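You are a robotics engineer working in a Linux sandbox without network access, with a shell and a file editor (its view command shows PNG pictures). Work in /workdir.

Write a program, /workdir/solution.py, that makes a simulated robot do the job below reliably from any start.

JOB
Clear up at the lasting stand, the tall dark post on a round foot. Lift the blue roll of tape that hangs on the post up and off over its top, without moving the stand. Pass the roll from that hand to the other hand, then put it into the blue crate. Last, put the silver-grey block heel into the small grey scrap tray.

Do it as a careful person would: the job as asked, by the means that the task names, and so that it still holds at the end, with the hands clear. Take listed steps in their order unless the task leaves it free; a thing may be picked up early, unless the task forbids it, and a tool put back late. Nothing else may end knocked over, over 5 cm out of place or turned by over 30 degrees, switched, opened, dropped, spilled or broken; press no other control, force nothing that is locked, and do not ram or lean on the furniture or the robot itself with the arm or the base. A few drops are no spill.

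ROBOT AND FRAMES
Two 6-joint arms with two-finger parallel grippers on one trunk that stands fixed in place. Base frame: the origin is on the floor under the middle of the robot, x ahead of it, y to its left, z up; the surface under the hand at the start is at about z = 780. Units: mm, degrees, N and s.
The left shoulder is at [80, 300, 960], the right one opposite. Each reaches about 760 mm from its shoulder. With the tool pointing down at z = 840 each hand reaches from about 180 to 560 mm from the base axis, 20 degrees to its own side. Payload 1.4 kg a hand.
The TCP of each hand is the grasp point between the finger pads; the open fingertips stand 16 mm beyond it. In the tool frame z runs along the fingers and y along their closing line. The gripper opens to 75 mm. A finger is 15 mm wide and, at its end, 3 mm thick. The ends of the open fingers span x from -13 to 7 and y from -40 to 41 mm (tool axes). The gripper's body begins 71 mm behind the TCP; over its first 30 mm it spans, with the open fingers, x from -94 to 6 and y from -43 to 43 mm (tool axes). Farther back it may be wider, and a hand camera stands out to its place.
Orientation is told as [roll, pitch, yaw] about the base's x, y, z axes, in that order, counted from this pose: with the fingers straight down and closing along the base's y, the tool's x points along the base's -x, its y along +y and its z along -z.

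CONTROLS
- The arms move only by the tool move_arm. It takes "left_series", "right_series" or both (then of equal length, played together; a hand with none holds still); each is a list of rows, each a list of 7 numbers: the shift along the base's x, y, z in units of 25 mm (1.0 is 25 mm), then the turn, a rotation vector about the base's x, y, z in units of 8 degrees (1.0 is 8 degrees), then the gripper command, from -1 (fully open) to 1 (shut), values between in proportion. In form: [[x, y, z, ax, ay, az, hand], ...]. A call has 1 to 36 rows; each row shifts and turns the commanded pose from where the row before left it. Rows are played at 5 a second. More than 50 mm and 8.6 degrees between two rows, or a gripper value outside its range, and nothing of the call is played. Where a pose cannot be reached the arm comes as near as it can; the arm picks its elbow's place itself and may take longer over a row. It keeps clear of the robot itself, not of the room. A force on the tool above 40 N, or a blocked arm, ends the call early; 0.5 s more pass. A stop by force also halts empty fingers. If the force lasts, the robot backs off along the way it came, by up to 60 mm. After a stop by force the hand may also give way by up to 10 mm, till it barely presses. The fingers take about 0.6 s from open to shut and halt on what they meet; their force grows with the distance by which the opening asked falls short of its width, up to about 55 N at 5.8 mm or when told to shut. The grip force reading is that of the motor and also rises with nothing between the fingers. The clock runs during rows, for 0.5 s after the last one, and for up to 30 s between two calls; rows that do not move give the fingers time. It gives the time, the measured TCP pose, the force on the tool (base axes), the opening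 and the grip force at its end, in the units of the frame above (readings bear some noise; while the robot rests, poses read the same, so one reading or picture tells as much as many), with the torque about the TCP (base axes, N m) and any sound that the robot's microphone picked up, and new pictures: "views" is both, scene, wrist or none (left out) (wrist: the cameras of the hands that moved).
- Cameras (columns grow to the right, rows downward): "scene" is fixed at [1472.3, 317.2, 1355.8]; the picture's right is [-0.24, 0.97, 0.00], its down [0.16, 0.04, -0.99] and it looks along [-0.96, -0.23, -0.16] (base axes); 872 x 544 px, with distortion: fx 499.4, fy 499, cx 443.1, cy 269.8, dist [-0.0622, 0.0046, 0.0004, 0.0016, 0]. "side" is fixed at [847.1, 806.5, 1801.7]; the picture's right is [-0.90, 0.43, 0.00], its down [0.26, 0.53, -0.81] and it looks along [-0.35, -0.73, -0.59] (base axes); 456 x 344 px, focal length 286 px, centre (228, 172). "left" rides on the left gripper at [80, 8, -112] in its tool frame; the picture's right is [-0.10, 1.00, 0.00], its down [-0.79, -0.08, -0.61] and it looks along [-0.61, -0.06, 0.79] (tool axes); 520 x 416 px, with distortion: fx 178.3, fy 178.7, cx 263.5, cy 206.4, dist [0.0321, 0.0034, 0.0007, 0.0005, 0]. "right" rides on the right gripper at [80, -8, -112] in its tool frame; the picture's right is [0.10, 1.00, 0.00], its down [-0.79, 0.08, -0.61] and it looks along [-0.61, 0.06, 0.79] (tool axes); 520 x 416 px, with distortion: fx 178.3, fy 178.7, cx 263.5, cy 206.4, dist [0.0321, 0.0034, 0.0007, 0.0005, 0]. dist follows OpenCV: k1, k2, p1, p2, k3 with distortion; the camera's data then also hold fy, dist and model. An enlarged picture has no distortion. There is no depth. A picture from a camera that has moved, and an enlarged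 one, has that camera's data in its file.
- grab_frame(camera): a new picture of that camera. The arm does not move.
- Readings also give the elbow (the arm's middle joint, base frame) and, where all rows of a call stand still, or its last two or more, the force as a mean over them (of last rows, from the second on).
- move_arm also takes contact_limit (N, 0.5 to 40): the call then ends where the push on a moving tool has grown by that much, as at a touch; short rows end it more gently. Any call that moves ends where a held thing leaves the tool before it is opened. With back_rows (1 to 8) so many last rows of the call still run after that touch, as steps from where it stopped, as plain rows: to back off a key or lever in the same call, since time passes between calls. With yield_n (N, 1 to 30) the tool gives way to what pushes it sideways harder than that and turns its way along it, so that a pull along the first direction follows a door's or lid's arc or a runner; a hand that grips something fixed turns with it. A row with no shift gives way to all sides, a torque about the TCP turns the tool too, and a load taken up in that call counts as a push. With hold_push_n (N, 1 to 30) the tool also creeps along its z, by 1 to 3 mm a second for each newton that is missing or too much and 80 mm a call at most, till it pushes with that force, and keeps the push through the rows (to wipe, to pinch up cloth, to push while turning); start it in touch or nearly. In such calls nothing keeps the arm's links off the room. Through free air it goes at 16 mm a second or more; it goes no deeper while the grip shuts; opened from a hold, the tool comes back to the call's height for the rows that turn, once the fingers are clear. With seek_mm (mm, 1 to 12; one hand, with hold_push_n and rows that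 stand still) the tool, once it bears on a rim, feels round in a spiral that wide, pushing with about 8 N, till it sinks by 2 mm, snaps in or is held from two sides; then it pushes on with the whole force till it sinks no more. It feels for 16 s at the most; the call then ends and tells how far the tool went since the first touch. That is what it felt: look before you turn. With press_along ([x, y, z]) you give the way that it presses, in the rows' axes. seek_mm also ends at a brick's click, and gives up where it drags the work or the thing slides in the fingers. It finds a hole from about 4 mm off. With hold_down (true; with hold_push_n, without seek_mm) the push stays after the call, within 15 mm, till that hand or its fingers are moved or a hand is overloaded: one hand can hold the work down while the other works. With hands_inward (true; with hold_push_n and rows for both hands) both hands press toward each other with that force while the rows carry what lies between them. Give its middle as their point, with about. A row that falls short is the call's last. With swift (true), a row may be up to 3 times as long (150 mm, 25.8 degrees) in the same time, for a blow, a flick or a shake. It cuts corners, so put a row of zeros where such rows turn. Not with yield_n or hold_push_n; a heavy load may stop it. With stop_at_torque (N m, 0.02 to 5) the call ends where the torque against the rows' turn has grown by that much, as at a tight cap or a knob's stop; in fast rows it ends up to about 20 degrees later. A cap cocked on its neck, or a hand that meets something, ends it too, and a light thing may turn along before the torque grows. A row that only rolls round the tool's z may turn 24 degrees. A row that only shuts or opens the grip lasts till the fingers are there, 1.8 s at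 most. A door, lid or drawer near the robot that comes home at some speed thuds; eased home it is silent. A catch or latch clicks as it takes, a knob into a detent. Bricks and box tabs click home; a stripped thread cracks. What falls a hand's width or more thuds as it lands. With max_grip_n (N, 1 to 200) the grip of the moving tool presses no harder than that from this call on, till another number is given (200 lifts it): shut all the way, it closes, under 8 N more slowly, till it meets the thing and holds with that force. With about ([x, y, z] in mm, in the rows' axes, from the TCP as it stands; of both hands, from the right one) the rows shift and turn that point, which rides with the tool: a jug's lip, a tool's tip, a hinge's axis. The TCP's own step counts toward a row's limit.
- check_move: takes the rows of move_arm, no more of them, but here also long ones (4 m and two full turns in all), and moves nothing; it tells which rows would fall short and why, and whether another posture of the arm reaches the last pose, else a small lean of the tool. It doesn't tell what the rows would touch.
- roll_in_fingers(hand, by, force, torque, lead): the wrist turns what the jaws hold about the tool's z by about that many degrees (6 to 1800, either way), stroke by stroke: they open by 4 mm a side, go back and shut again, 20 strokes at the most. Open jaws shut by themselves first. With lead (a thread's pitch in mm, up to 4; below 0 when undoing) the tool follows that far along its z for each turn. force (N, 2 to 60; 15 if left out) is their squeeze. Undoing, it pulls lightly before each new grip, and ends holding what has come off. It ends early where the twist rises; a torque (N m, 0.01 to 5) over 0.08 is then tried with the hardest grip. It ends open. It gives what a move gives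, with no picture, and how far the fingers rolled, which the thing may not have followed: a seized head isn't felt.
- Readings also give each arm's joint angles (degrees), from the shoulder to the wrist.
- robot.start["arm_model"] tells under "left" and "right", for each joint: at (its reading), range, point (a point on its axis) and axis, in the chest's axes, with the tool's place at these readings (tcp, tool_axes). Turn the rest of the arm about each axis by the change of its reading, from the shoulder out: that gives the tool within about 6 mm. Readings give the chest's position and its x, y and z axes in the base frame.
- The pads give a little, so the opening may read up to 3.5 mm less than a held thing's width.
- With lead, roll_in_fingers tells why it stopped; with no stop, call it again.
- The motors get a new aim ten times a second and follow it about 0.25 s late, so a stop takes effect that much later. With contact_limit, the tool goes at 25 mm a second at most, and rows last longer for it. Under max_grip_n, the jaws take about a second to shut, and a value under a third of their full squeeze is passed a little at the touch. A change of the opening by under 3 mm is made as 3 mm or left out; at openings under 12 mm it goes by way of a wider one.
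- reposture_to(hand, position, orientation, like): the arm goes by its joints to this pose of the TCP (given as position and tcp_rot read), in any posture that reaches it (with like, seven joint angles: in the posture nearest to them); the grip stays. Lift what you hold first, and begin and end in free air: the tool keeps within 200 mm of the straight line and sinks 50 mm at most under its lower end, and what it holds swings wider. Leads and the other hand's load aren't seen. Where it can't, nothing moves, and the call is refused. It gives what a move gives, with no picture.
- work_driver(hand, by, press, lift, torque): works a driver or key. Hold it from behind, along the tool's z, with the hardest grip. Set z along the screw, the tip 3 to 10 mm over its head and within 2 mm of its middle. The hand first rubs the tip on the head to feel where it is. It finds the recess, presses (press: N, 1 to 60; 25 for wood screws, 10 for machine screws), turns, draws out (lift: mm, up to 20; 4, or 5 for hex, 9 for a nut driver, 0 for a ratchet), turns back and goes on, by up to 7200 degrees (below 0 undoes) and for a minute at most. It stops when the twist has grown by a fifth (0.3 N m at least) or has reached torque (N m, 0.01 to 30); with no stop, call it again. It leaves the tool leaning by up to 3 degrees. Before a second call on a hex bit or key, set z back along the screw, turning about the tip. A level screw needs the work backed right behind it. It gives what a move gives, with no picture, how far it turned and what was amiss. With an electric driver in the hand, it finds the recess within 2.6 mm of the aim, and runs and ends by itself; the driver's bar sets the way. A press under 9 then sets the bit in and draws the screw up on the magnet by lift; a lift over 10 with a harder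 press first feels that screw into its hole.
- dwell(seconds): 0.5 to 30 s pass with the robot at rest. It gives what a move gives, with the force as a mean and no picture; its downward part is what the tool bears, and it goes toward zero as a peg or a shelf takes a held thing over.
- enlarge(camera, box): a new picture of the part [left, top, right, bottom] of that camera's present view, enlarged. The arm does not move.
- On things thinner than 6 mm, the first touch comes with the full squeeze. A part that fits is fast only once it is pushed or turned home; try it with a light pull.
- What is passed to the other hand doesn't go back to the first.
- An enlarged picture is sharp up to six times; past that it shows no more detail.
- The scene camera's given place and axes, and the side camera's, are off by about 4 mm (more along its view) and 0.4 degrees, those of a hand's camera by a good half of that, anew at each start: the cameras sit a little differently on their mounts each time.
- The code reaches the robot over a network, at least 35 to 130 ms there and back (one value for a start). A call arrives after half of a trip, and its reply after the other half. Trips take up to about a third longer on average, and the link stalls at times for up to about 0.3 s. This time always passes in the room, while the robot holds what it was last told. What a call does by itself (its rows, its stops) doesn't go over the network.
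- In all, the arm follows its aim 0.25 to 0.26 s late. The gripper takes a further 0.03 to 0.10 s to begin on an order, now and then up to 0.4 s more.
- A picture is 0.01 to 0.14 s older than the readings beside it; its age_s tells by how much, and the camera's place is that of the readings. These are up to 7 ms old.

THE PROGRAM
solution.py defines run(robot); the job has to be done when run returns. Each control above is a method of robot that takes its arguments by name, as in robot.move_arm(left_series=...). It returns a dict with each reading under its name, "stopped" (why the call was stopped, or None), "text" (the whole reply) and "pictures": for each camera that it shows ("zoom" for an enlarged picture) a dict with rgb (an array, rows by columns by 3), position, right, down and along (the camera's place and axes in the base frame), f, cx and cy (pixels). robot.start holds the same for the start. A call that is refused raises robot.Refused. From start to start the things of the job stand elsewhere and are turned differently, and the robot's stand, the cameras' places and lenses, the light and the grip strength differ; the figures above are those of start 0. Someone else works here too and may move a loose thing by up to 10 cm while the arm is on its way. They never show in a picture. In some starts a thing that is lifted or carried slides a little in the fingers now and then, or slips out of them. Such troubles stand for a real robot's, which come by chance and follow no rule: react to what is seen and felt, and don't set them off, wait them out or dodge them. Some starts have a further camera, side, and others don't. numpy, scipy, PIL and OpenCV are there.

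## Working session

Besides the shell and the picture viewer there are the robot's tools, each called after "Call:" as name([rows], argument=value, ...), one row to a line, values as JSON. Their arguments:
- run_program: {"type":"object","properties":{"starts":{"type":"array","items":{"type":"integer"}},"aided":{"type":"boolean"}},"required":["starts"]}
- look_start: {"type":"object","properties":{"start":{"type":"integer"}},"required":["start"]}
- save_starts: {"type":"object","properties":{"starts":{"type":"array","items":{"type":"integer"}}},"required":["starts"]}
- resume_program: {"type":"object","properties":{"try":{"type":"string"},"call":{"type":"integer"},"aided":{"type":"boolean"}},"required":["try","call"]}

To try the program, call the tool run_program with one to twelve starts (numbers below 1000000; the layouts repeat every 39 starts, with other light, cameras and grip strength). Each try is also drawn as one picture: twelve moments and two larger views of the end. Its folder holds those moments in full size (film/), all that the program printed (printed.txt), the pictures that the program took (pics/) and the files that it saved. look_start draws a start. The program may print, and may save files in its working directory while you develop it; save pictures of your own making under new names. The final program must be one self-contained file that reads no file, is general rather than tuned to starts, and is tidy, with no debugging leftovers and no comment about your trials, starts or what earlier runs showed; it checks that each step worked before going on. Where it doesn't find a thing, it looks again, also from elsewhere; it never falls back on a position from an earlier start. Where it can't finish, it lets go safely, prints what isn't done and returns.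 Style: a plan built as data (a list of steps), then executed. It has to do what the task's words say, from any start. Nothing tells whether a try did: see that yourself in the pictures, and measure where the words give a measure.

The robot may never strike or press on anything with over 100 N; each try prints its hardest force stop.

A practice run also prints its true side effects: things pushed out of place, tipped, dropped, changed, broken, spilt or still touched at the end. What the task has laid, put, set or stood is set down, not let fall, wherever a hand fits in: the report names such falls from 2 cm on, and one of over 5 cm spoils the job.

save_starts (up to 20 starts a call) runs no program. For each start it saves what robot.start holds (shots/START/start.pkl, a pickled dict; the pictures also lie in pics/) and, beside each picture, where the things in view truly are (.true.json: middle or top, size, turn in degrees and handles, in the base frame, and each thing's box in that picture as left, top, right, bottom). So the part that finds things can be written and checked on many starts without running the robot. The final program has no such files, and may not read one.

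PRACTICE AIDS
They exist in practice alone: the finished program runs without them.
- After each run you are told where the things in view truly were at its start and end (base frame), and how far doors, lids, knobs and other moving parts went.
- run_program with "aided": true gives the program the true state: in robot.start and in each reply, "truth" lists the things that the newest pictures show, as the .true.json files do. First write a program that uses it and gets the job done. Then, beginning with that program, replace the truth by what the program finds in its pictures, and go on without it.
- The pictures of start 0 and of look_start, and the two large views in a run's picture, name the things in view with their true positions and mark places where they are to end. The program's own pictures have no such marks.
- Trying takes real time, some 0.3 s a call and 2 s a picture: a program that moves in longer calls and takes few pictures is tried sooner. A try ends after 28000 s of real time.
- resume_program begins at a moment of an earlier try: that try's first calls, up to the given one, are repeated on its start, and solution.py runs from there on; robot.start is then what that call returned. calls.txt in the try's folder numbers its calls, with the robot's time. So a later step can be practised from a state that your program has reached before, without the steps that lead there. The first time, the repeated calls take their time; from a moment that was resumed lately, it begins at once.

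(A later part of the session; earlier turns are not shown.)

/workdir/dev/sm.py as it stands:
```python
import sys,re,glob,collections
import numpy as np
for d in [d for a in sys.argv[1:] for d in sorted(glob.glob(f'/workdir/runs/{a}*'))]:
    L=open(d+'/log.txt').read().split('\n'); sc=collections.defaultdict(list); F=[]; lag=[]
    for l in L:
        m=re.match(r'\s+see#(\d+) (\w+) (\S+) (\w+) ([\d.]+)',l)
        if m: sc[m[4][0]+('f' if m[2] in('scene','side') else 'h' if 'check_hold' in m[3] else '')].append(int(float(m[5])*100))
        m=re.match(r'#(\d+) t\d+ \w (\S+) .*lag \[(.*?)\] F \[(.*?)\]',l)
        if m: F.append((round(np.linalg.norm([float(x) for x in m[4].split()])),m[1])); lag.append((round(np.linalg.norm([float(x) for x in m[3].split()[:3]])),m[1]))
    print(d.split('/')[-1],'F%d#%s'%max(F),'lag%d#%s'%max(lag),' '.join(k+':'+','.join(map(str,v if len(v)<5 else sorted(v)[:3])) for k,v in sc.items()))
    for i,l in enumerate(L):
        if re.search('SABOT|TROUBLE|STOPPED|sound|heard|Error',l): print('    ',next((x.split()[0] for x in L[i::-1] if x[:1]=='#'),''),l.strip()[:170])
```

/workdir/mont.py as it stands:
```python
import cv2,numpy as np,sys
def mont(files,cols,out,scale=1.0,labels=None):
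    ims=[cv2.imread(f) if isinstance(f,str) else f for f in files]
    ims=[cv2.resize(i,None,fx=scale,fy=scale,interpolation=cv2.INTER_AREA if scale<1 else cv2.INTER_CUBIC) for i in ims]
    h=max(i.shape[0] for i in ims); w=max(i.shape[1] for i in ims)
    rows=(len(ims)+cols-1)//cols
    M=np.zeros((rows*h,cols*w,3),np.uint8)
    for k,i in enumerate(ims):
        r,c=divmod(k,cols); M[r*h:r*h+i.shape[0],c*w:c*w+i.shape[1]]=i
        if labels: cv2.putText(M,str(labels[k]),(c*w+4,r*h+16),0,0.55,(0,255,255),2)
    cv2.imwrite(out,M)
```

Call:
run_program(starts=[507,508,509,510,511,512])

```text
start 507: the program ran to its end; ended at 412 s after 226 calls; force stops 0; side effects: heel tipped; picture: runs/027_start507/film.png
truly, at the start (base frame, mm): masking tape middle [563.0, -241.0, 1235.0], turned -92.0 degrees; last crate middle [640.0, 350.0, 865.0], turned 0.0 degrees; block heel middle [543.0, -136.0, 816.0], turned -32.0 degrees; scrap tray middle [461.0, 57.0, 800.0], turned -129.0 degrees; lasting stand middle [561.0, -245.0, 1015.0], turned -90.0 degrees; insole board offcut middle [450.0, 66.0, 785.0], turned -48.0 degrees; sponge middle [600.0, -510.0, 796.0]; insole board offcut middle [498.0, 77.0, 785.0], turned -81.0 degrees; insole board offcut middle [448.0, 16.0, 785.0], turned -63.0 degrees; cement brush middle [460.0, -610.0, 788.0], turned 86.0 degrees; cement pot middle [590.0, -630.0, 808.0], turned -90.0 degrees; stand wing screw middle [586.0, -215.0, 1235.0], turned to 0.4 degrees (shut 0.0, open 180.0); staple carton flap middle [499.0, 645.0, 782.0], turned to 86.0 degrees (shut 0.0, open 88.0); stand pin middle [561.0, -245.0, 1268.0], turned to 0.5 degrees (shut 0.0, open 360.0)
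truly, at the end (base frame, mm): masking tape middle [648.0, 347.0, 796.0], turned 31.0 degrees; last crate middle [640.0, 350.0, 865.0], turned 0.0 degrees; block heel middle [462.0, 61.0, 809.0], turned -107.0 degrees; scrap tray middle [461.0, 57.0, 800.0], turned -129.0 degrees; lasting stand middle [561.0, -245.0, 1015.0], turned -90.0 degrees; insole board offcut middle [450.0, 65.0, 785.0], turned -45.0 degrees; stand pin middle [561.0, -245.0, 1268.0], turned to 0.5 degrees (shut 0.0, open 360.0); insole board offcut middle [498.0, 77.0, 785.0], turned -81.0 degrees; stand wing screw middle [586.0, -215.0, 1235.0], turned to 0.3 degrees (shut 0.0, open 180.0); insole board offcut middle [448.0, 16.0, 785.0], turned -63.0 degrees; sponge middle [600.0, -510.0, 796.0]; cement brush middle [460.0, -610.0, 788.0], turned 86.0 degrees
truly, parts that move: stand wing screw turns from 0 (shut) to 180 (open) degrees: 0.4 at the start, 0.3 to 0.4 on the way, 0.3 at the end; staple carton flap turns from 0 (shut) to 88 (open) degrees: 86 at the start, 86 to 86 on the way, 86 at the end; stand pin turns from 0 (shut) to 360 (open) degrees: 0.5 at the start, 0.5 to 0.5 on the way, 0.5 at the end; magazine cover slides from 0 (shut) to 105 (open) mm: 0 at the start, 0 to 0 on the way, 0 at the end; safety foot slides from 0 (shut) to 5 (open) mm: -0 at the start, -0 to -0 on the way, -0 at the end
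put the heel into the tray: (laid on its side)
put the heel into the tray: the heel isn't seen before the hand
put the heel into the tray: the heel isn't seen before the hand
put the heel into the tray: the heel isn't seen before the hand
put the heel into the tray: the heel isn't seen before the hand
put the heel into the tray: the heel isn't seen before the hand
Done: the roll is in the crate and the heel in the tray.

start 508: the program ran to its end; ended at 274 s after 156 calls; force stops 0; side effects: none; picture: runs/027_start508/film.png
truly, at the start (base frame, mm): masking tape middle [513.0, -341.0, 1235.0], turned -92.0 degrees; last crate middle [590.0, 250.0, 865.0], turned 0.0 degrees; block heel middle [493.0, -236.0, 816.0], turned -32.0 degrees; scrap tray middle [533.0, -44.0, 800.0], turned 51.0 degrees; lasting stand middle [511.0, -345.0, 1015.0], turned -90.0 degrees; staple carton flap middle [449.0, 545.0, 782.0], turned to 86.0 degrees (shut 0.0, open 88.0); staple carton middle [505.0, 581.0, 791.0], turned -147.0 degrees; insole board offcut middle [496.0, -65.0, 785.0], turned 100.0 degrees; insole board offcut middle [546.0, -3.0, 785.0], turned 118.0 degrees; magazine cover middle [495.0, 623.0, 799.0], slid to 0.0 (shut 0.0, open 105.0); insole board offcut middle [544.0, -53.0, 785.0], turned 133.0 degrees; air coupler middle [392.0, 671.0, 800.0], turned 99.0 degrees; safety foot middle [612.0, 672.0, 796.0], slid to -0.0 (shut 0.0, open 5.0); sponge middle [550.0, -610.0, 796.0]; stapler trigger middle [536.0, 693.0, 800.0], turned to -0.0 degrees (shut 0.0, open 24.0); two-strap shoe last middle [720.0, 650.0, 832.0], turned 77.0 degrees
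truly, at the end (base frame, mm): masking tape middle [598.0, 231.0, 796.0], turned 3.0 degrees; last crate middle [590.0, 250.0, 865.0], turned 0.0 degrees; block heel middle [538.0, -40.0, 812.0], turned -24.0 degrees; scrap tray middle [533.0, -44.0, 800.0], turned 51.0 degrees; lasting stand middle [511.0, -345.0, 1015.0], turned -90.0 degrees; stand wing screw middle [536.0, -315.0, 1235.0], turned to 0.4 degrees (shut 0.0, open 180.0); stand pin middle [511.0, -345.0, 1268.0], turned to 0.5 degrees (shut 0.0, open 360.0); staple carton flap middle [449.0, 545.0, 782.0], turned to 86.0 degrees (shut 0.0, open 88.0); insole board offcut middle [496.0, -65.0, 785.0], turned 100.0 degrees; staple strip middle [498.0, 567.0, 784.0], turned -147.0 degrees; staple strip middle [486.0, 580.0, 784.0], turned -147.0 degrees; staple carton middle [505.0, 581.0, 791.0], turned -147.0 degrees; insole board offcut middle [544.0, -53.0, 785.0], turned 133.0 degrees; magazine cover middle [495.0, 623.0, 799.0], slid to 0.0 (shut 0.0, open 105.0); air coupler middle [392.0, 671.0, 800.0], turned 99.0 degrees; insole board offcut middle [546.0, -3.0, 785.0], turned 118.0 degrees
truly, parts that move: staple carton flap turns from 0 (shut) to 88 (open) degrees: 86 at the start, 86 to 86 on the way, 86 at the end; magazine cover slides from 0 (shut) to 105 (open) mm: 0 at the start, 0 to 0 on the way, 0 at the end; safety foot slides from 0 (shut) to 5 (open) mm: -0 at the start, -0 to -0 on the way, -0 at the end; stapler trigger turns from 0 (shut) to 24 (open) degrees: -0 at the start, -0 to -0 on the way, -0 at the end; stand wing screw turns from 0 (shut) to 180 (open) degrees: 0.4 at the start, 0.4 to 0.4 on the way, 0.4 at the end; stand pin turns from 0 (shut) to 360 (open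) degrees: 0.5 at the start, 0.5 to 0.5 on the way, 0.5 at the end
put the heel into the tray: the heel has slid in the fingers
put the heel into the tray: the heel has slid in the fingers
Done: the roll is in the crate and the heel in the tray.

start 509: the program ran to its end; ended at 556 s after 297 calls; force stops 0; side effects: none; picture: runs/027_start509/film.png
truly, at the start (base frame, mm): masking tape middle [513.0, -341.0, 1235.0], turned -92.0 degrees; last crate middle [590.0, 250.0, 865.0], turned 0.0 degrees; block heel middle [493.0, -236.0, 816.0], turned -32.0 degrees; scrap tray middle [466.0, 2.0, 800.0], turned -83.0 degrees; lasting stand middle [511.0, -345.0, 1015.0], turned -90.0 degrees; insole board offcut middle [477.0, 43.0, 785.0], turned -34.0 degrees; staple carton middle [505.0, 581.0, 791.0], turned -147.0 degrees; insole board offcut middle [452.0, 0.0, 785.0], turned -1.0 degrees; insole board offcut middle [487.0, -36.0, 785.0], turned -16.0 degrees; magazine cover middle [495.0, 623.0, 799.0], slid to 0.0 (shut 0.0, open 105.0); air coupler middle [392.0, 671.0, 800.0], turned 99.0 degrees; sponge middle [550.0, -610.0, 796.0]; stapler trigger middle [536.0, 693.0, 800.0], turned to -0.0 degrees (shut 0.0, open 24.0); two-strap shoe last middle [720.0, 650.0, 832.0], turned 77.0 degrees; stand wing screw middle [536.0, -315.0, 1235.0], turned to 0.4 degrees (shut 0.0, open 180.0); stand pin middle [511.0, -345.0, 1268.0], turned to 0.5 degrees (shut 0.0, open 360.0)
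truly, at the end (base frame, mm): masking tape middle [580.0, 230.0, 796.0], turned 3.0 degrees; last crate middle [590.0, 250.0, 865.0], turned 0.0 degrees; block heel middle [471.0, 12.0, 811.0], turned 7.0 degrees; scrap tray middle [466.0, 6.0, 800.0], turned -82.0 degrees; lasting stand middle [511.0, -345.0, 1015.0], turned -90.0 degrees; stand wing screw middle [536.0, -315.0, 1235.0], turned to 0.4 degrees (shut 0.0, open 180.0); stand pin middle [511.0, -345.0, 1268.0], turned to 0.5 degrees (shut 0.0, open 360.0); staple carton flap middle [449.0, 545.0, 782.0], turned to 86.0 degrees (shut 0.0, open 88.0); insole board offcut middle [487.0, -34.0, 785.0], turned -15.0 degrees; insole board offcut middle [477.0, 46.0, 785.0], turned -32.0 degrees; insole board offcut middle [452.0, 2.0, 785.0], turned 0.0 degrees; staple strip middle [498.0, 567.0, 784.0], turned -147.0 degrees; staple strip middle [486.0, 580.0, 784.0], turned -147.0 degrees; staple carton middle [505.0, 581.0, 791.0], turned -147.0 degrees; magazine cover middle [495.0, 623.0, 799.0], slid to 0.0 (shut 0.0, open 105.0); sponge middle [550.0, -610.0, 796.0]
truly, parts that move: magazine cover slides from 0 (shut) to 105 (open) mm: 0 at the start, 0 to 0 on the way, 0 at the end; stapler trigger turns from 0 (shut) to 24 (open) degrees: -0 at the start, -0 to -0 on the way, -0 at the end; stand wing screw turns from 0 (shut) to 180 (open) degrees: 0.4 at the start, 0.4 to 0.4 on the way, 0.4 at the end; stand pin turns from 0 (shut) to 360 (open) degrees: 0.5 at the start, 0.5 to 0.5 on the way, 0.5 at the end; staple carton flap turns from 0 (shut) to 88 (open) degrees: 86 at the start, 86 to 86 on the way, 86 at the end
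put the roll into the crate: the crate isn't where it was
put the heel into the tray: (laid on its side)
Done: the roll is in the crate and the heel in the tray.

start 510: the program ran to its end; ended at 486 s after 269 calls; force stops 0; side effects: none; picture: runs/027_start510/film.png
truly, at the start (base frame, mm): masking tape middle [613.0, -291.0, 1235.0], turned -92.0 degrees; last crate middle [690.0, 300.0, 865.0], turned 0.0 degrees; block heel middle [593.0, -186.0, 816.0], turned -32.0 degrees; scrap tray middle [571.0, -13.0, 800.0], turned -102.0 degrees; lasting stand middle [611.0, -295.0, 1015.0], turned -90.0 degrees; insole board offcut middle [557.0, -10.0, 785.0], turned -20.0 degrees; sponge middle [650.0, -560.0, 796.0]; insole board offcut middle [595.0, 22.0, 785.0], turned -53.0 degrees; staple carton flap middle [549.0, 595.0, 782.0], turned to 86.0 degrees (shut 0.0, open 88.0); cement brush middle [510.0, -660.0, 788.0], turned 86.0 degrees; stand wing screw middle [636.0, -265.0, 1235.0], turned to 0.4 degrees (shut 0.0, open 180.0); stand pin middle [611.0, -295.0, 1268.0], turned to 0.5 degrees (shut 0.0, open 360.0); staple strip middle [598.0, 617.0, 784.0], turned -147.0 degrees; staple strip middle [586.0, 630.0, 784.0], turned -147.0 degrees
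truly, at the end (base frame, mm): masking tape middle [688.0, 309.0, 796.0], turned -33.0 degrees; last crate middle [690.0, 300.0, 865.0], turned 0.0 degrees; block heel middle [573.0, -11.0, 812.0], turned -7.0 degrees; scrap tray middle [571.0, -13.0, 800.0], turned -102.0 degrees; lasting stand middle [611.0, -295.0, 1015.0], turned -90.0 degrees; stand wing screw middle [636.0, -265.0, 1235.0], turned to 0.4 degrees (shut 0.0, open 180.0); stand pin middle [611.0, -295.0, 1268.0], turned to 0.5 degrees (shut 0.0, open 360.0); insole board offcut middle [578.0, -56.0, 785.0], turned -35.0 degrees
truly, parts that move: staple carton flap turns from 0 (shut) to 88 (open) degrees: 86 at the start, 86 to 86 on the way, 86 at the end; stand wing screw turns from 0 (shut) to 180 (open) degrees: 0.4 at the start, 0.4 to 0.4 on the way, 0.4 at the end; stand pin turns from 0 (shut) to 360 (open) degrees: 0.5 at the start, 0.5 to 0.5 on the way, 0.5 at the end; magazine cover slides from 0 (shut) to 105 (open) mm: 0 at the start, 0 to 0 on the way, 0 at the end; stapler trigger turns from 0 (shut) to 24 (open) degrees: -0 at the start, -0 to -0 on the way, -0 at the end
put the heel into the tray: the heel isn't where it was
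put the heel into the tray: (laid on its side)
Done: the roll is in the crate and the heel in the tray.

start 511: the program ran to its end; ended at 557 s after 282 calls; force stops 0; side effects: heel tipped; picture: runs/027_start511/film.png
truly, at the start (base frame, mm): masking tape middle [513.0, -341.0, 1235.0], turned -92.0 degrees; last crate middle [590.0, 250.0, 865.0], turned 0.0 degrees; block heel middle [493.0, -236.0, 816.0], turned -32.0 degrees; scrap tray middle [435.0, -69.0, 800.0], turned -135.0 degrees; lasting stand middle [511.0, -345.0, 1015.0], turned -90.0 degrees; insole board offcut middle [418.0, -109.0, 785.0], turned -68.0 degrees; staple carton flap middle [449.0, 545.0, 782.0], turned to 86.0 degrees (shut 0.0, open 88.0); insole board offcut middle [425.0, -59.0, 785.0], turned -53.0 degrees; staple carton middle [505.0, 581.0, 791.0], turned -147.0 degrees; insole board offcut middle [474.0, -52.0, 785.0], turned -86.0 degrees; magazine cover middle [495.0, 623.0, 799.0], slid to 0.0 (shut 0.0, open 105.0); air coupler middle [392.0, 671.0, 800.0], turned 99.0 degrees; safety foot middle [612.0, 672.0, 796.0], slid to -0.0 (shut 0.0, open 5.0); stapler trigger middle [536.0, 693.0, 800.0], turned to -0.0 degrees (shut 0.0, open 24.0); sponge middle [550.0, -610.0, 796.0]; two-strap shoe last middle [720.0, 650.0, 832.0], turned 77.0 degrees
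truly, at the end (base frame, mm): masking tape middle [624.0, 249.0, 796.0], turned 38.0 degrees; last crate middle [590.0, 250.0, 865.0], turned 0.0 degrees; block heel middle [428.0, -57.0, 809.0], turned 117.0 degrees; scrap tray middle [434.0, -67.0, 800.0], turned -136.0 degrees; lasting stand middle [511.0, -345.0, 1015.0], turned -90.0 degrees; stand wing screw middle [536.0, -315.0, 1235.0], turned to 0.4 degrees (shut 0.0, open 180.0); insole board offcut middle [417.0, -107.0, 785.0], turned -69.0 degrees; stand pin middle [511.0, -345.0, 1268.0], turned to 0.5 degrees (shut 0.0, open 360.0); staple carton flap middle [449.0, 545.0, 782.0], turned to 86.0 degrees (shut 0.0, open 88.0); insole board offcut middle [475.0, -47.0, 785.0], turned -85.0 degrees; staple strip middle [498.0, 567.0, 784.0], turned -147.0 degrees; staple strip middle [486.0, 580.0, 784.0], turned -147.0 degrees; staple carton middle [505.0, 581.0, 791.0], turned -147.0 degrees; magazine cover middle [495.0, 623.0, 799.0], slid to 0.0 (shut 0.0, open 105.0); air coupler middle [392.0, 671.0, 800.0], turned 99.0 degrees; sponge middle [550.0, -610.0, 796.0]
truly, parts that move: staple carton flap turns from 0 (shut) to 88 (open) degrees: 86 at the start, 86 to 86 on the way, 86 at the end; magazine cover slides from 0 (shut) to 105 (open) mm: 0 at the start, 0 to 0 on the way, 0 at the end; safety foot slides from 0 (shut) to 5 (open) mm: -0 at the start, -0 to -0 on the way, -0 at the end; stapler trigger turns from 0 (shut) to 24 (open) degrees: -0 at the start, -0 to -0 on the way, -0 at the end; stand wing screw turns from 0 (shut) to 180 (open) degrees: 0.4 at the start, 0.4 to 0.4 on the way, 0.4 at the end; stand pin turns from 0 (shut) to 360 (open) degrees: 0.5 at the start,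 0.5 to 0.5 on the way, 0.5 at the end
put the heel into the tray: (laid on its side)
put the heel into the tray: the heel isn't where it was
put the heel into the tray: the heel isn't seen before the hand
put the heel into the tray: the heel has left the right hand
put the heel into the tray: the heel isn't seen before the hand
put the heel into the tray: the heel isn't seen before the hand
Done: the roll is in the crate and the heel in the tray.

start 512: the program ran to its end; ended at 538 s after 274 calls; force stops 0; side effects: none; picture: runs/027_start512/film.png
truly, at the start (base frame, mm): masking tape middle [563.0, -341.0, 1235.0], turned -92.0 degrees; last crate middle [640.0, 250.0, 865.0], turned 0.0 degrees; block heel middle [543.0, -236.0, 816.0], turned -32.0 degrees; scrap tray middle [586.0, -73.0, 800.0], turned -17.0 degrees; lasting stand middle [561.0, -345.0, 1015.0], turned -90.0 degrees; insole board offcut middle [582.0, -86.0, 785.0], turned 65.0 degrees; insole board offcut middle [553.0, -46.0, 785.0], turned 32.0 degrees; staple carton flap middle [499.0, 545.0, 782.0], turned to 86.0 degrees (shut 0.0, open 88.0); staple strip middle [548.0, 567.0, 784.0], turned -147.0 degrees; staple strip middle [536.0, 580.0, 784.0], turned -147.0 degrees; sponge middle [600.0, -610.0, 796.0]; staple carton middle [555.0, 581.0, 791.0], turned -147.0 degrees; stand wing screw middle [586.0, -315.0, 1235.0], turned to 0.4 degrees (shut 0.0, open 180.0); air coupler middle [442.0, 671.0, 800.0], turned 99.0 degrees; magazine cover middle [545.0, 623.0, 799.0], slid to 0.0 (shut 0.0, open 105.0); stand pin middle [561.0, -345.0, 1268.0], turned to 0.5 degrees (shut 0.0, open 360.0)
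truly, at the end (base frame, mm): masking tape middle [670.0, 252.0, 796.0], turned 34.0 degrees; last crate middle [640.0, 250.0, 865.0], turned 0.0 degrees; block heel middle [587.0, -66.0, 811.0], turned 53.0 degrees; scrap tray middle [586.0, -72.0, 800.0], turned -18.0 degrees; lasting stand middle [561.0, -345.0, 1015.0], turned -90.0 degrees; stand wing screw middle [586.0, -315.0, 1235.0], turned to 0.3 degrees (shut 0.0, open 180.0); stand pin middle [561.0, -345.0, 1268.0], turned to 0.5 degrees (shut 0.0, open 360.0); staple carton flap middle [499.0, 545.0, 782.0], turned to 86.0 degrees (shut 0.0, open 88.0); insole board offcut middle [582.0, -86.0, 785.0], turned 64.0 degrees; insole board offcut middle [553.0, -45.0, 785.0], turned 31.0 degrees; staple strip middle [548.0, 567.0, 784.0], turned -147.0 degrees; staple strip middle [536.0, 580.0, 784.0], turned -147.0 degrees; staple carton middle [555.0, 581.0, 791.0], turned -147.0 degrees
truly, parts that move: staple carton flap turns from 0 (shut) to 88 (open) degrees: 86 at the start, 86 to 86 on the way, 86 at the end; stand wing screw turns from 0 (shut) to 180 (open) degrees: 0.4 at the start, 0.3 to 0.4 on the way, 0.3 at the end; magazine cover slides from 0 (shut) to 105 (open) mm: 0 at the start, 0 to 0 on the way, 0 at the end; stand pin turns from 0 (shut) to 360 (open) degrees: 0.5 at the start, 0.5 to 0.5 on the way, 0.5 at the end; safety foot slides from 0 (shut) to 5 (open) mm: -0 at the start, -0 to -0 on the way, -0 at the end
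put the heel into the tray: the heel has left the right hand
put the heel into the tray: the right arm stopped: stopped in row 4 (right hand): the held thing left the tool; the commanded pose is now the measured one
put the heel into the tray: the heel has left the right hand
Done: the roll is in the crate and the heel in the tray.
```

```bash
cd /workdir/dev; python3 sm.py 027; for s in 507 511; do echo == $s; awk '/SABOTAGE/{f=1} f' ../runs/027_start$s/log.txt | grep -E "HEEL|TROUBLE|SABO" | cut -c1-120 | head -60; done; cat ov.py
```

```text
027_start507 F7#59 lag14#117 Cf:76,76,83 Rf:79,83,74 Pf:51 C:75,63,79 R:80,84,85 Rh:54,84,84 Ph:65,62,68 Tf:69,89 T:65,76,80 Hf:35,36,47 H:35,35,36 Hh:78,80,79,77
     #140 SABOTAGE laid True [452.8  71.4 806.8] [0.2, -0.85, 0.49]
     #140 TROUBLE (laid on its side)
     #161 TROUBLE the heel isn't seen before the hand
     #174 TROUBLE the heel isn't seen before the hand
     #187 TROUBLE the heel isn't seen before the hand
     #200 TROUBLE the heel isn't seen before the hand
     #214 TROUBLE the heel isn't seen before the hand
027_start508 F8#129 lag16#148 Cf:84,85,90 Rf:73,82,83 Pf:48 C:81,69,85 R:80,83,84 Rh:80,85,86 Ph:65,64,64 Tf:67,72 T:76,74,74 Hf:79,75 H:77,81,82 Hh:68,71,79
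     #126 TROUBLE the heel has slid in the fingers
     #132 TROUBLE the heel has slid in the fingers
027_start509 F8#198 lag18#289 Cf:76,76,77 Rf:79,83,83 Pf:51 C:72,66,55 R:75,79,80 Rh:77,77,80 Ph:63,62,66 Tf:66,74 T:79,61,76 Hf:90,75,86,69 H:28,31,38 Hh:63,69,70
     #72 TROUBLE the crate isn't where it was
     #137 SABOTAGE laid False [ 428.  -137.6  806.6] [-0.8, 0.51, 0.32]
     #137 TROUBLE (laid on its side)
027_start510 F11#201 lag17#246 Cf:72,74,79 Rf:78,84,87 Pf:56 C:74,71,83 R:79,81,82 Rh:81,85,86 Ph:63,59,65 Tf:67,82 T:78,81,78 Hf:87,72,86,71 H:18,24,28 Hh:66,69,73
     #102 TROUBLE the heel isn't where it was
     #144 SABOTAGE laid False [ 595.4 -202.2  819.4] [-0.7, 0.57, 0.43]
     #144 TROUBLE (laid on its side)
027_start511 F6#52 lag14#149 Cf:73,75,81 Rf:71,83,90 Pf:52 C:77,67,83 R:78,80,82 Rh:84,85,86 Ph:68,64,70 Tf:62,84 T:59,72,75 Hf:34,36,43 H:33,33,33 Hh:56,77,77
     #154 SABOTAGE laid True [437.4 -65.  817.6] [-0.62, 0.65, 0.45]
     #154 TROUBLE (laid on its side)
     #178 TROUBLE the heel isn't where it was
     #193 TROUBLE the heel isn't seen before the hand
     #215 STOPPED stopped in row 4 (right hand): the held thing left the tool; the commanded pose is now the measured one
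     #215 TROUBLE the heel has left the right hand
     #242 TROUBLE the heel isn't seen before the hand
     #255 TROUBLE the heel isn't seen before the hand
027_start512 F9#85 lag29#87 Cf:76,77,86 Rf:78,85,82 Pf:48 C:72,67,77 R:80,83,83 Rh:85,85,85 Ph:66,62,65 Tf:76,80 T:83,68,78 Hf:30,34,34 H:70,70,72 Hh:38,66,68
     #116 STOPPED stopped in row 21 (right hand): the held thing left the tool; the commanded pose is now the measured one
     #116 TROUBLE the heel has left the right hand
     #147 STOPPED stopped in row 4 (right hand): the held thing left the tool; the commanded pose is now the measured one
     #147 TROUBLE the right arm stopped: stopped in row 4 (right hand): the held thing left the tool; the commanded pose is now the measured one
     #151 STOPPED stopped in row 5 (right hand): the held thing left the tool; the commanded pose is now the measured one
     #151 TROUBLE the heel has left the right hand
== 507
SABOTAGE laid True [452.8  71.4 806.8] [0.2, -0.85, 0.49]
TROUBLE (laid on its side)
  see#143 scene search<spot<find HEEL 0.70 [487.5 -30.3 813.9] n [0.91, 0.0, 0.42] d [-189.4 -389.7    1.9  -95.     3.3
  see#144 scene sight<search<spot HEEL 0.53 [526.6  16.6 819.4] n [-0.55, 0.49, 0.68] d [  39.1   46.8    5.5  -32.4 -10
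  see#145 scene sight<search<spot HEEL 0.36 [345.6  19.1 813.9] n [-0.26, -0.27, 0.93] d [ -25.5   12.4   -2.5   -6.   -
  see#146 scene sight<search<spot HEEL 0.35 [338.6 184.4 815.4] n [0.02, -1.0, 0.08] d [ -41.1   25.7    2.4 -102.2  -27
  see#147 scene sight<search<spot HEEL 0.58 [544.6 138.5 823.9] n [-0.42, -0.53, 0.74] d [ 32.6 -33.6  -1.1 128.5 -22.6 
  see#148 side search<spot<find HEEL 0.75 [ 574.2 -249.9  816.5] n [0.01, 0.04, 1.0] d [-0.6 -3.3  4.5 -1.9  1.4 37.4]
  see#149 side sight<search<spot HEEL 0.47 [ 572.2 -247.6  805.7] n [0.01, 0.03, 1.0] d [ -2.1   2.3 -10.8  -1.9  -0.5 -
  see#150 side sight<search<spot HEEL 0.47 [505.3  84.8 807.7] n [0.01, -0.29, 0.96] d [ 2.3 -1.  -2.2 -0.9  1.1  0.2]
  see#151 side sight<search<spot HEEL 0.48 [414.3 116.1 828. ] n [0.55, -0.67, -0.49] d [ 4.2 -8.3 12.1  0.8  1.  11.5]
  see#152 side sight<search<spot HEEL 0.51 [295.9  71.9 823.8] n [0.51, -0.1, 0.86] d [ -0.3  -4.4   8.8 102.6   9.5 128
  see#154 right search<spot<find HEEL 0.70 [450.2  67.  809.7] n [0.29, -0.95, 0.08] d [ 3.3  3.6 -2.3 84.9  9.9 16.5]
  see#155 right sight<search<spot HEEL 0.67 [457.8  68.2 806.4] n [0.07, -0.99, 0.12] d [  7.6   1.2  -3.3  -2.4   3.1 -
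  see#157 right sight<spot<find HEEL 0.59 [455.3  71.1 804.3] n [0.06, -0.99, 0.14] d [-2.5  2.9 -2.  -1.  -7.6  0.7]
  see#162 right sight<spot<grasp HEEL 0.48 [450.4  79.3 799. ] n [0.04, -0.83, 0.56] d [ -5.    8.2  -5.4 -24.4 -23.1   
  see#163 right search<spot<grasp HEEL 0.50 [470.2 -14.3 816.2] n [0.04, -0.08, 1.0] d [ 9.3 -3.7  4.2  5.4 -1.5 87. ]
  see#164 right sight<search<spot HEEL 0.37 [465.1 -14.2 815.5] n [-0.02, -0.08, 1.0] d [ -5.1   0.1  -0.7   4.3   2.5 -
  see#165 right sight<search<spot HEEL 0.37 [550.3   7.8 810.6] n [0.01, -0.02, 1.0] d [ 3.1  9.9 -1.6  1.   0.4  0.7]
TROUBLE the heel isn't seen before the hand
  see#171 right sight<spot<find HEEL 0.66 [457.   73.8 805.8] n [0.06, -0.99, 0.09] d [ 1.7  2.7  1.5  2.9  4.8 -0.5]
  see#175 right sight<spot<grasp HEEL 0.49 [433.4 100.4 795.4] n [0.53, -0.85, 0.02] d [-23.6  26.6 -10.4   8.7 -14.2  2
  see#176 right search<spot<grasp HEEL 0.47 [462.6 -11.4 815.8] n [0.02, -0.1, 1.0] d [ 1.7 -2.8  3.8  5.5  1.   2.2]
  see#177 right sight<search<spot HEEL 0.39 [463.1 -11.  814.8] n [0.01, -0.07, 1.0] d [ 0.5  0.4 -1.   4.1  0.6 -1.1]
  see#178 right sight<search<spot HEEL 0.38 [557.9  40.8 805.6] n [-0.01, 0.13, 0.99] d [  4.8  36.3  -4.4  -7.1  -1.3 -
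TROUBLE the heel isn't seen before the hand
  see#184 right sight<spot<find HEEL 0.64 [457.2  73.5 805.8] n [0.06, -0.99, 0.09] d [ 0.2 -0.2 -0.1  0.1 -0.3 -0.3]
  see#188 right sight<spot<grasp HEEL 0.46 [454.8  75.3 802.1] n [-0.09, -0.85, 0.51] d [ -2.4   1.8  -3.6 -25.9 -29.3  
  see#189 right search<spot<grasp HEEL 0.48 [468.7 -11.7 815.6] n [0.07, -0.08, 0.99] d [ 7.8 -3.1  3.6  6.4 -0.3 88.4]
  see#190 right sight<search<spot HEEL 0.35 [466.  -13.9 816.2] n [-0.02, -0.07, 1.0] d [ -2.7  -2.2   0.6   4.1   2.3 -
  see#191 right sight<search<spot HEEL 0.36 [549.9   6.6 811.8] n [-0.02, -0.02, 1.0] d [-0.2 -3.1  1.1  1.2 -1.3 -0.6]
TROUBLE the heel isn't seen before the hand
  see#197 right sight<spot<find HEEL 0.64 [457.5  74.1 805.8] n [0.06, -0.99, 0.09] d [ 0.2  0.6  0.1 -0.1  0.   0. ]
  see#201 right sight<spot<grasp HEEL 0.48 [453.8  76.  799.5] n [0.13, -0.98, 0.11] d [-3.7  1.9 -6.4 -1.6  0.5  4.4]
  see#202 right search<spot<grasp HEEL 0.47 [462.8 -10.4 815.8] n [0.01, -0.1, 0.99] d [ 1.9 -3.8  3.8  5.8  0.5  2.1]
  see#203 right sight<search<spot HEEL 0.37 [463.1  -9.4 814.7] n [0.0, -0.09, 1.0] d [ 0.3  1.  -1.1  4.9  0.1 -1.1]
  see#204 right sight<search<spot HEEL 0.35 [554.4  16.3 809.6] n [-0.01, -0.03, 1.0] d [ 1.6  2.9 -0.4  1.7 -0.5 -4.8]
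  see#205 right sight<search<spot HEEL 0.39 [556.   20.3 808.9] n [0.04, -0.01, 1.0] d [  12.    38.2   -5.9   -3.5    1
TROUBLE the heel isn't seen before the hand
  see#211 right sight<spot<find HEEL 0.65 [456.9  73.6 805. ] n [0.06, -0.99, 0.09] d [-0.5 -0.5 -0.9  0.1  0.1  0.1]
  see#215 right sight<spot<grasp HEEL 0.46 [436.4 102.2 795.7] n [0.45, -0.9, 0.01] d [-20.6  28.6  -9.3   9.4 -17.6  23
  see#216 right search<spot<grasp HEEL 0.45 [465.7 -15.7 818. ] n [-0.02, -0.08, 1.0] d [ 2.9 -5.2  6.   4.6 -1.4  7.8]
  see#217 right sight<search<spot HEEL 0.38 [466.2 -15.3 817.2] n [-0.02, -0.07, 1.0] d [ 0.5  0.5 -0.8  3.7 -1.3 -1.1]
  see#218 right sight<search<spot HEEL 0.37 [551.8  14.  810.5] n [-0.03, 0.0, 1.0] d [ 0.   1.   0.2  0.  -1.7 -6.1]
TROUBLE the heel isn't seen before the hand
  see#224 right sight<spot<find HEEL 0.64 [457.   73.8 805.1] n [0.06, -0.99, 0.08] d [ 0.1  0.2  0.1  0.1 -0.3  0. ]
== 511
SABOTAGE laid True [437.4 -65.  817.6] [-0.62, 0.65, 0.45]
TROUBLE (laid on its side)
  see#157 scene search<spot<find HEEL 0.78 [456.1 -69.4 809.6] n [-0.7, 0.68, 0.22] d [-198.1 -309.    -2.4  -87.1   49.
  see#158 scene sight<search<spot HEEL 0.60 [427.9 -65.4 787. ] n [-0.66, 0.71, 0.22] d [-28.2   4.  -22.6   4.6  -4.4  
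  see#159 scene sight<search<spot HEEL 0.34 [ 632.8 -170.2  818.1] n [-0.26, -0.9, 0.35] d [  38.4   39.1    1.8  -51.8 
  see#160 scene sight<search<spot HEEL 0.53 [556.  131.7 804.3] n [0.32, 0.95, 0.01] d [ 17.4  16.3 -14.5 149.  -50.8  8
  see#161 scene sight<search<spot HEEL 0.43 [492.1 -49.7 811.9] n [0.66, 0.72, -0.2] d [-41.5  -7.5   2.5  57.7  91.7 12
  see#162 side search<spot<find HEEL 0.74 [ 342.4 -170.   812. ] n [0.21, 0.66, 0.72] d [-287.7 -421.6   -0.   -44.8  -1
  see#163 side sight<search<spot HEEL 0.46 [ 336.6 -158.5  795.6] n [0.31, 0.12, 0.94] d [ -5.8  11.5 -16.3  32.1   0.3 
  see#164 side sight<search<spot HEEL 0.43 [638.2 258.1 820.9] n [-0.02, 0.03, 1.0] d [ 3.9  0.5  3.6 -1.7 -0.7 16.4]
  see#165 side sight<search<spot HEEL 0.36 [ 485.8 -194.3  810. ] n [0.23, -0.94, 0.27] d [-25.1  -7.2  -2.9  32.4 -61. 
  see#166 side sight<search<spot HEEL 0.45 [458.8 -41.8 800.8] n [0.4, 0.01, 0.92] d [  6.  -30.7 -15.3 -33.6  27.3 -89.
  see#168 right search<spot<find HEEL 0.86 [438.9 -72.5 812.9] n [-0.65, 0.75, 0.1] d [-27.2  -6.    0.9 -58.  -61.6  -9
  see#169 right sight<search<spot HEEL 0.80 [440.  -71.7 820.3] n [-0.68, 0.72, 0.15] d [   1.1    0.7    7.5  115.3 -12
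  see#171 right sight<spot<find HEEL 0.75 [440.6 -75.3 806.5] n [-0.68, 0.71, 0.2] d [  0.6  -3.6 -13.8   1.7   1.9   0.
  see#175 right sight<spot<grasp HEEL 0.52 [449.5 -80.2 807.4] n [-0.63, 0.78, -0.03] d [  8.9  -4.9   0.8 -11.5  -6.3  
  see#179 right sight<spot<grasp HEEL 0.52 [449.5 -68.9 820.3] n [-0.83, 0.5, -0.25] d [ -0.   11.2  13.    4.  -20.9  2
TROUBLE the heel isn't where it was
  see#186 right sight<spot<find HEEL 0.69 [435.8 -65.5 811.6] n [-0.69, 0.7, 0.17] d [-13.7   3.4  -8.8   6.3  26.  -14.
  see#190 right sight<spot<grasp HEEL 0.51 [432.9 -70.5 810.3] n [-0.45, 0.45, -0.77] d [ -2.9  -5.   -1.3 -42.9 -42.4  
  see#194 right sight<spot<grasp HEEL 0.47 [454.2 -78.3 808.5] n [-0.37, 0.36, -0.86] d [ 21.3  -7.8  -1.8 -22.   10.3 -
  see#195 right search<spot<grasp HEEL 0.38 [384.7 -52.9 814.5] n [0.02, 0.06, 1.0] d [-3.4  1.6  2.5 -3.7  0.8 -5.4]
  see#196 right sight<search<spot HEEL 0.33 [408.4 -37.8 808.1] n [-0.15, 0.03, 0.99] d [ 23.7  15.1  -6.4  -8.8  -4.4 1
TROUBLE the heel isn't seen before the hand
  see#203 right sight<spot<find HEEL 0.72 [435.9 -69.  811.4] n [-0.73, 0.67, 0.17] d [ 3.   1.5  1.1 42.3 43.2  2.8]
  see#207 right sight<spot<grasp HEEL 0.58 [453.5 -71.5 808.6] n [-0.85, 0.53, -0.02] d [ 17.6  -2.5  -2.8   0.7 -14.7  
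  see#211 right sight<spot<grasp HEEL 0.56 [454.7 -72.9 814.9] n [-0.87, 0.46, -0.16] d [ 1.2 -1.3  6.2 -1.4 -8.1  4.5]
  see#216 right sight<grasp<pick_up HEEL 0.56 [454.9 -61.1 821.2] n [-0.9, 0.33, -0.29] d [  0.2  11.7   6.3   3.4 -10.3
TROUBLE the heel has left the right hand
  see#223 scene search<spot<find HEEL 0.86 [443.7 -55.5 811. ] n [-0.43, 0.87, 0.23] d [-210.4 -295.1   -1.   -74.4   52
  see#224 scene sight<search<spot HEEL 0.71 [432.2 -54.3 800.8] n [-0.46, 0.87, 0.2] d [-11.6   1.2 -10.2  -0.   -4.2   
  see#226 right sight<spot<find HEEL 0.49 [421.  -50.2 813. ] n [-0.47, 0.86, 0.19] d [-11.2   4.1  12.2  -1.    1.2   1
  see#227 right search<spot<find HEEL 0.52 [408.  -33.2 813.9] n [-0.01, -0.05, 1.0] d [ -2.1   1.2   1.9   2.7   1.9 -8
  see#228 right sight<search<spot HEEL 0.50 [409.1 -36.7 809.5] n [-0.02, 0.0, 1.0] d [ 1.1 -3.5 -4.4 -1.1 -1.1 87.2]
  see#229 right sight<search<spot HEEL 0.46 [409.1 -36.6 809.5] n [-0.03, 0.0, 1.0] d [ 30.8  33.6   1.4   1.1  -1.2 -88
  see#231 right search<spot<find HEEL 0.73 [409.2 -64.9 824.8] n [-0.63, 0.69, 0.37] d [  21.1   23.6   12.8   27.   -79
  see#232 right sight<search<spot HEEL 0.82 [427.3 -59.4 809.9] n [-0.44, 0.87, 0.2] d [ 18.1   5.5 -15.  -76.6 102.4  3
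  see#234 right sight<spot<find HEEL 0.66 [428.5 -60.8 806.1] n [-0.43, 0.88, 0.18] d [ 1.3 -1.4 -3.7  0.6 -4.1 -1.6]
  see#239 right sight<spot<grasp HEEL 0.53 [437.6 -88.6 804.3] n [0.23, -0.24, 0.94] d [  9.  -27.8  -1.8  81.7  56.7  1
  see#243 right sight<spot<grasp HEEL 0.39 [429.7 -78.6 818.8] n [-0.08, 0.11, 0.99] d [ -7.9  10.   14.5 -20.7 -18.   -
  see#244 right search<spot<grasp HEEL 0.39 [415.6 -17.  813.8] n [-0.06, 0.05, 1.0] d [  3.5  -0.6   1.8   0.9  -4.9 -9
  see#245 right sight<search<spot HEEL 0.33 [416.6 -17.8 813.6] n [-0.08, 0.03, 1.0] d [ 0.9 -0.8 -0.1 -1.8 -4.7  0.6]
TROUBLE the heel isn't seen before the hand
  see#252 right sight<spot<find HEEL 0.64 [421.5 -48.4 813.5] n [-0.46, 0.87, 0.18] d [-16.1  40.2   9.1 -79.8 -59.7 -14
  see#256 right sight<spot<grasp HEEL 0.48 [440.  -91.9 802.8] n [0.23, -0.25, 0.94] d [ 18.5 -43.5 -10.7  79.9  59.8  1
  see#257 right search<spot<grasp HEEL 0.42 [393.5 -68.3 816.1] n [0.01, -0.08, 1.0] d [-18.6 -49.9   4.1   4.5  -2.6  7
  see#258 right sight<search<spot HEEL 0.36 [410.3 -35.4 804.3] n [-0.04, 0.07, 1.0] d [ 16.8  33.  -11.7  -1.2  -5.  -8
  see#259 right sight<search<spot HEEL 0.33 [ 296.7 -101.9  813.4] n [0.03, 0.04, 1.0] d [ 0.2  0.2  0.2 -2.2  1.6 -2.8]
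  see#260 right sight<search<spot HEEL 0.46 [415.9 -29.6 804.4] n [-0.06, 0.05, 1.0] d [  3.7 -16.  -12.7  -2.3  -4.  -1
TROUBLE the heel isn't seen before the hand
  see#266 right sight<spot<find HEEL 0.44 [393.3 -34.7 827.3] n [-0.66, 0.71, 0.24] d [-28.2  13.7  13.9   1.9   3.6  15
  see#267 right search<spot<find HEEL 0.50 [404.8 -29.3 807.5] n [-0.08, -0.01, 1.0] d [ 4.7 -0.9 -4.5  0.3 -4.7  5.3]
  see#268 right sight<search<spot HEEL 0.43 [410.6 -34.5 805.5] n [-0.14, -0.04, 0.99] d [ 5.7 -5.2 -2.   2.  -8.3  1.9]
  see#269 right sight<search<spot HEEL 0.44 [411.  -35.8 804.1] n [-0.11, -0.01, 0.99] d [ 41.8  32.9  -4.2   5.4  -4.5 
  see#271 right search<spot<find HEEL 0.76 [418.  -56.2 807.7] n [0.02, -0.0, 1.0] d [ 1.9  0.2 -4.3  0.2  1.2  4.6]
  see#272 right sight<search<spot HEEL 0.41 [419.8 -54.  804.3] n [0.02, -0.03, 1.0] d [ 1.8  2.2 -3.4  1.6  1.4  0.3]
  see#273 right sight<search<spot HEEL 0.48 [548.9 128.  842.4] n [0.61, -0.79, -0.0] d [  8.7   5.3  25.2  49.1  43.3 1
  see#274 right sight<search<spot HEEL 0.41 [464.6 112.5 842.5] n [-0.72, 0.69, -0.09] d [  16.6    3.5   35.2   33.5 -1
  see#275 right sight<search<spot HEEL 0.45 [390.5 -84.7 790.8] n [-0.73, -0.68, -0.02] d [ -2.9  21.  -15.4 -77.8  52.2
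  see#277 right search<spot<find HEEL 0.78 [416.1 -64.3 814.6] n [-0.47, 0.83, 0.3] d [-16.    2.2   2.6 -67.8 -27.1  13
import sys,glob,cv2; sys.path.append('/workdir')
from mont import mont
ims=[]
for a in sys.argv[1:]:
    if '_' in a: run=a; continue
    f=glob.glob(f'/workdir/runs/{run}/o{int(a):03d}*.jpg')[0]; i=cv2.imread(f); s=min(520/i.shape[1],417/i.shape[0]); ims.append(cv2.resize(i,None,fx=s,fy=s,interpolation=cv2.INTER_AREA))
mont(ims,min(4,len(ims)),'/workdir/v/a.png',.9)
```

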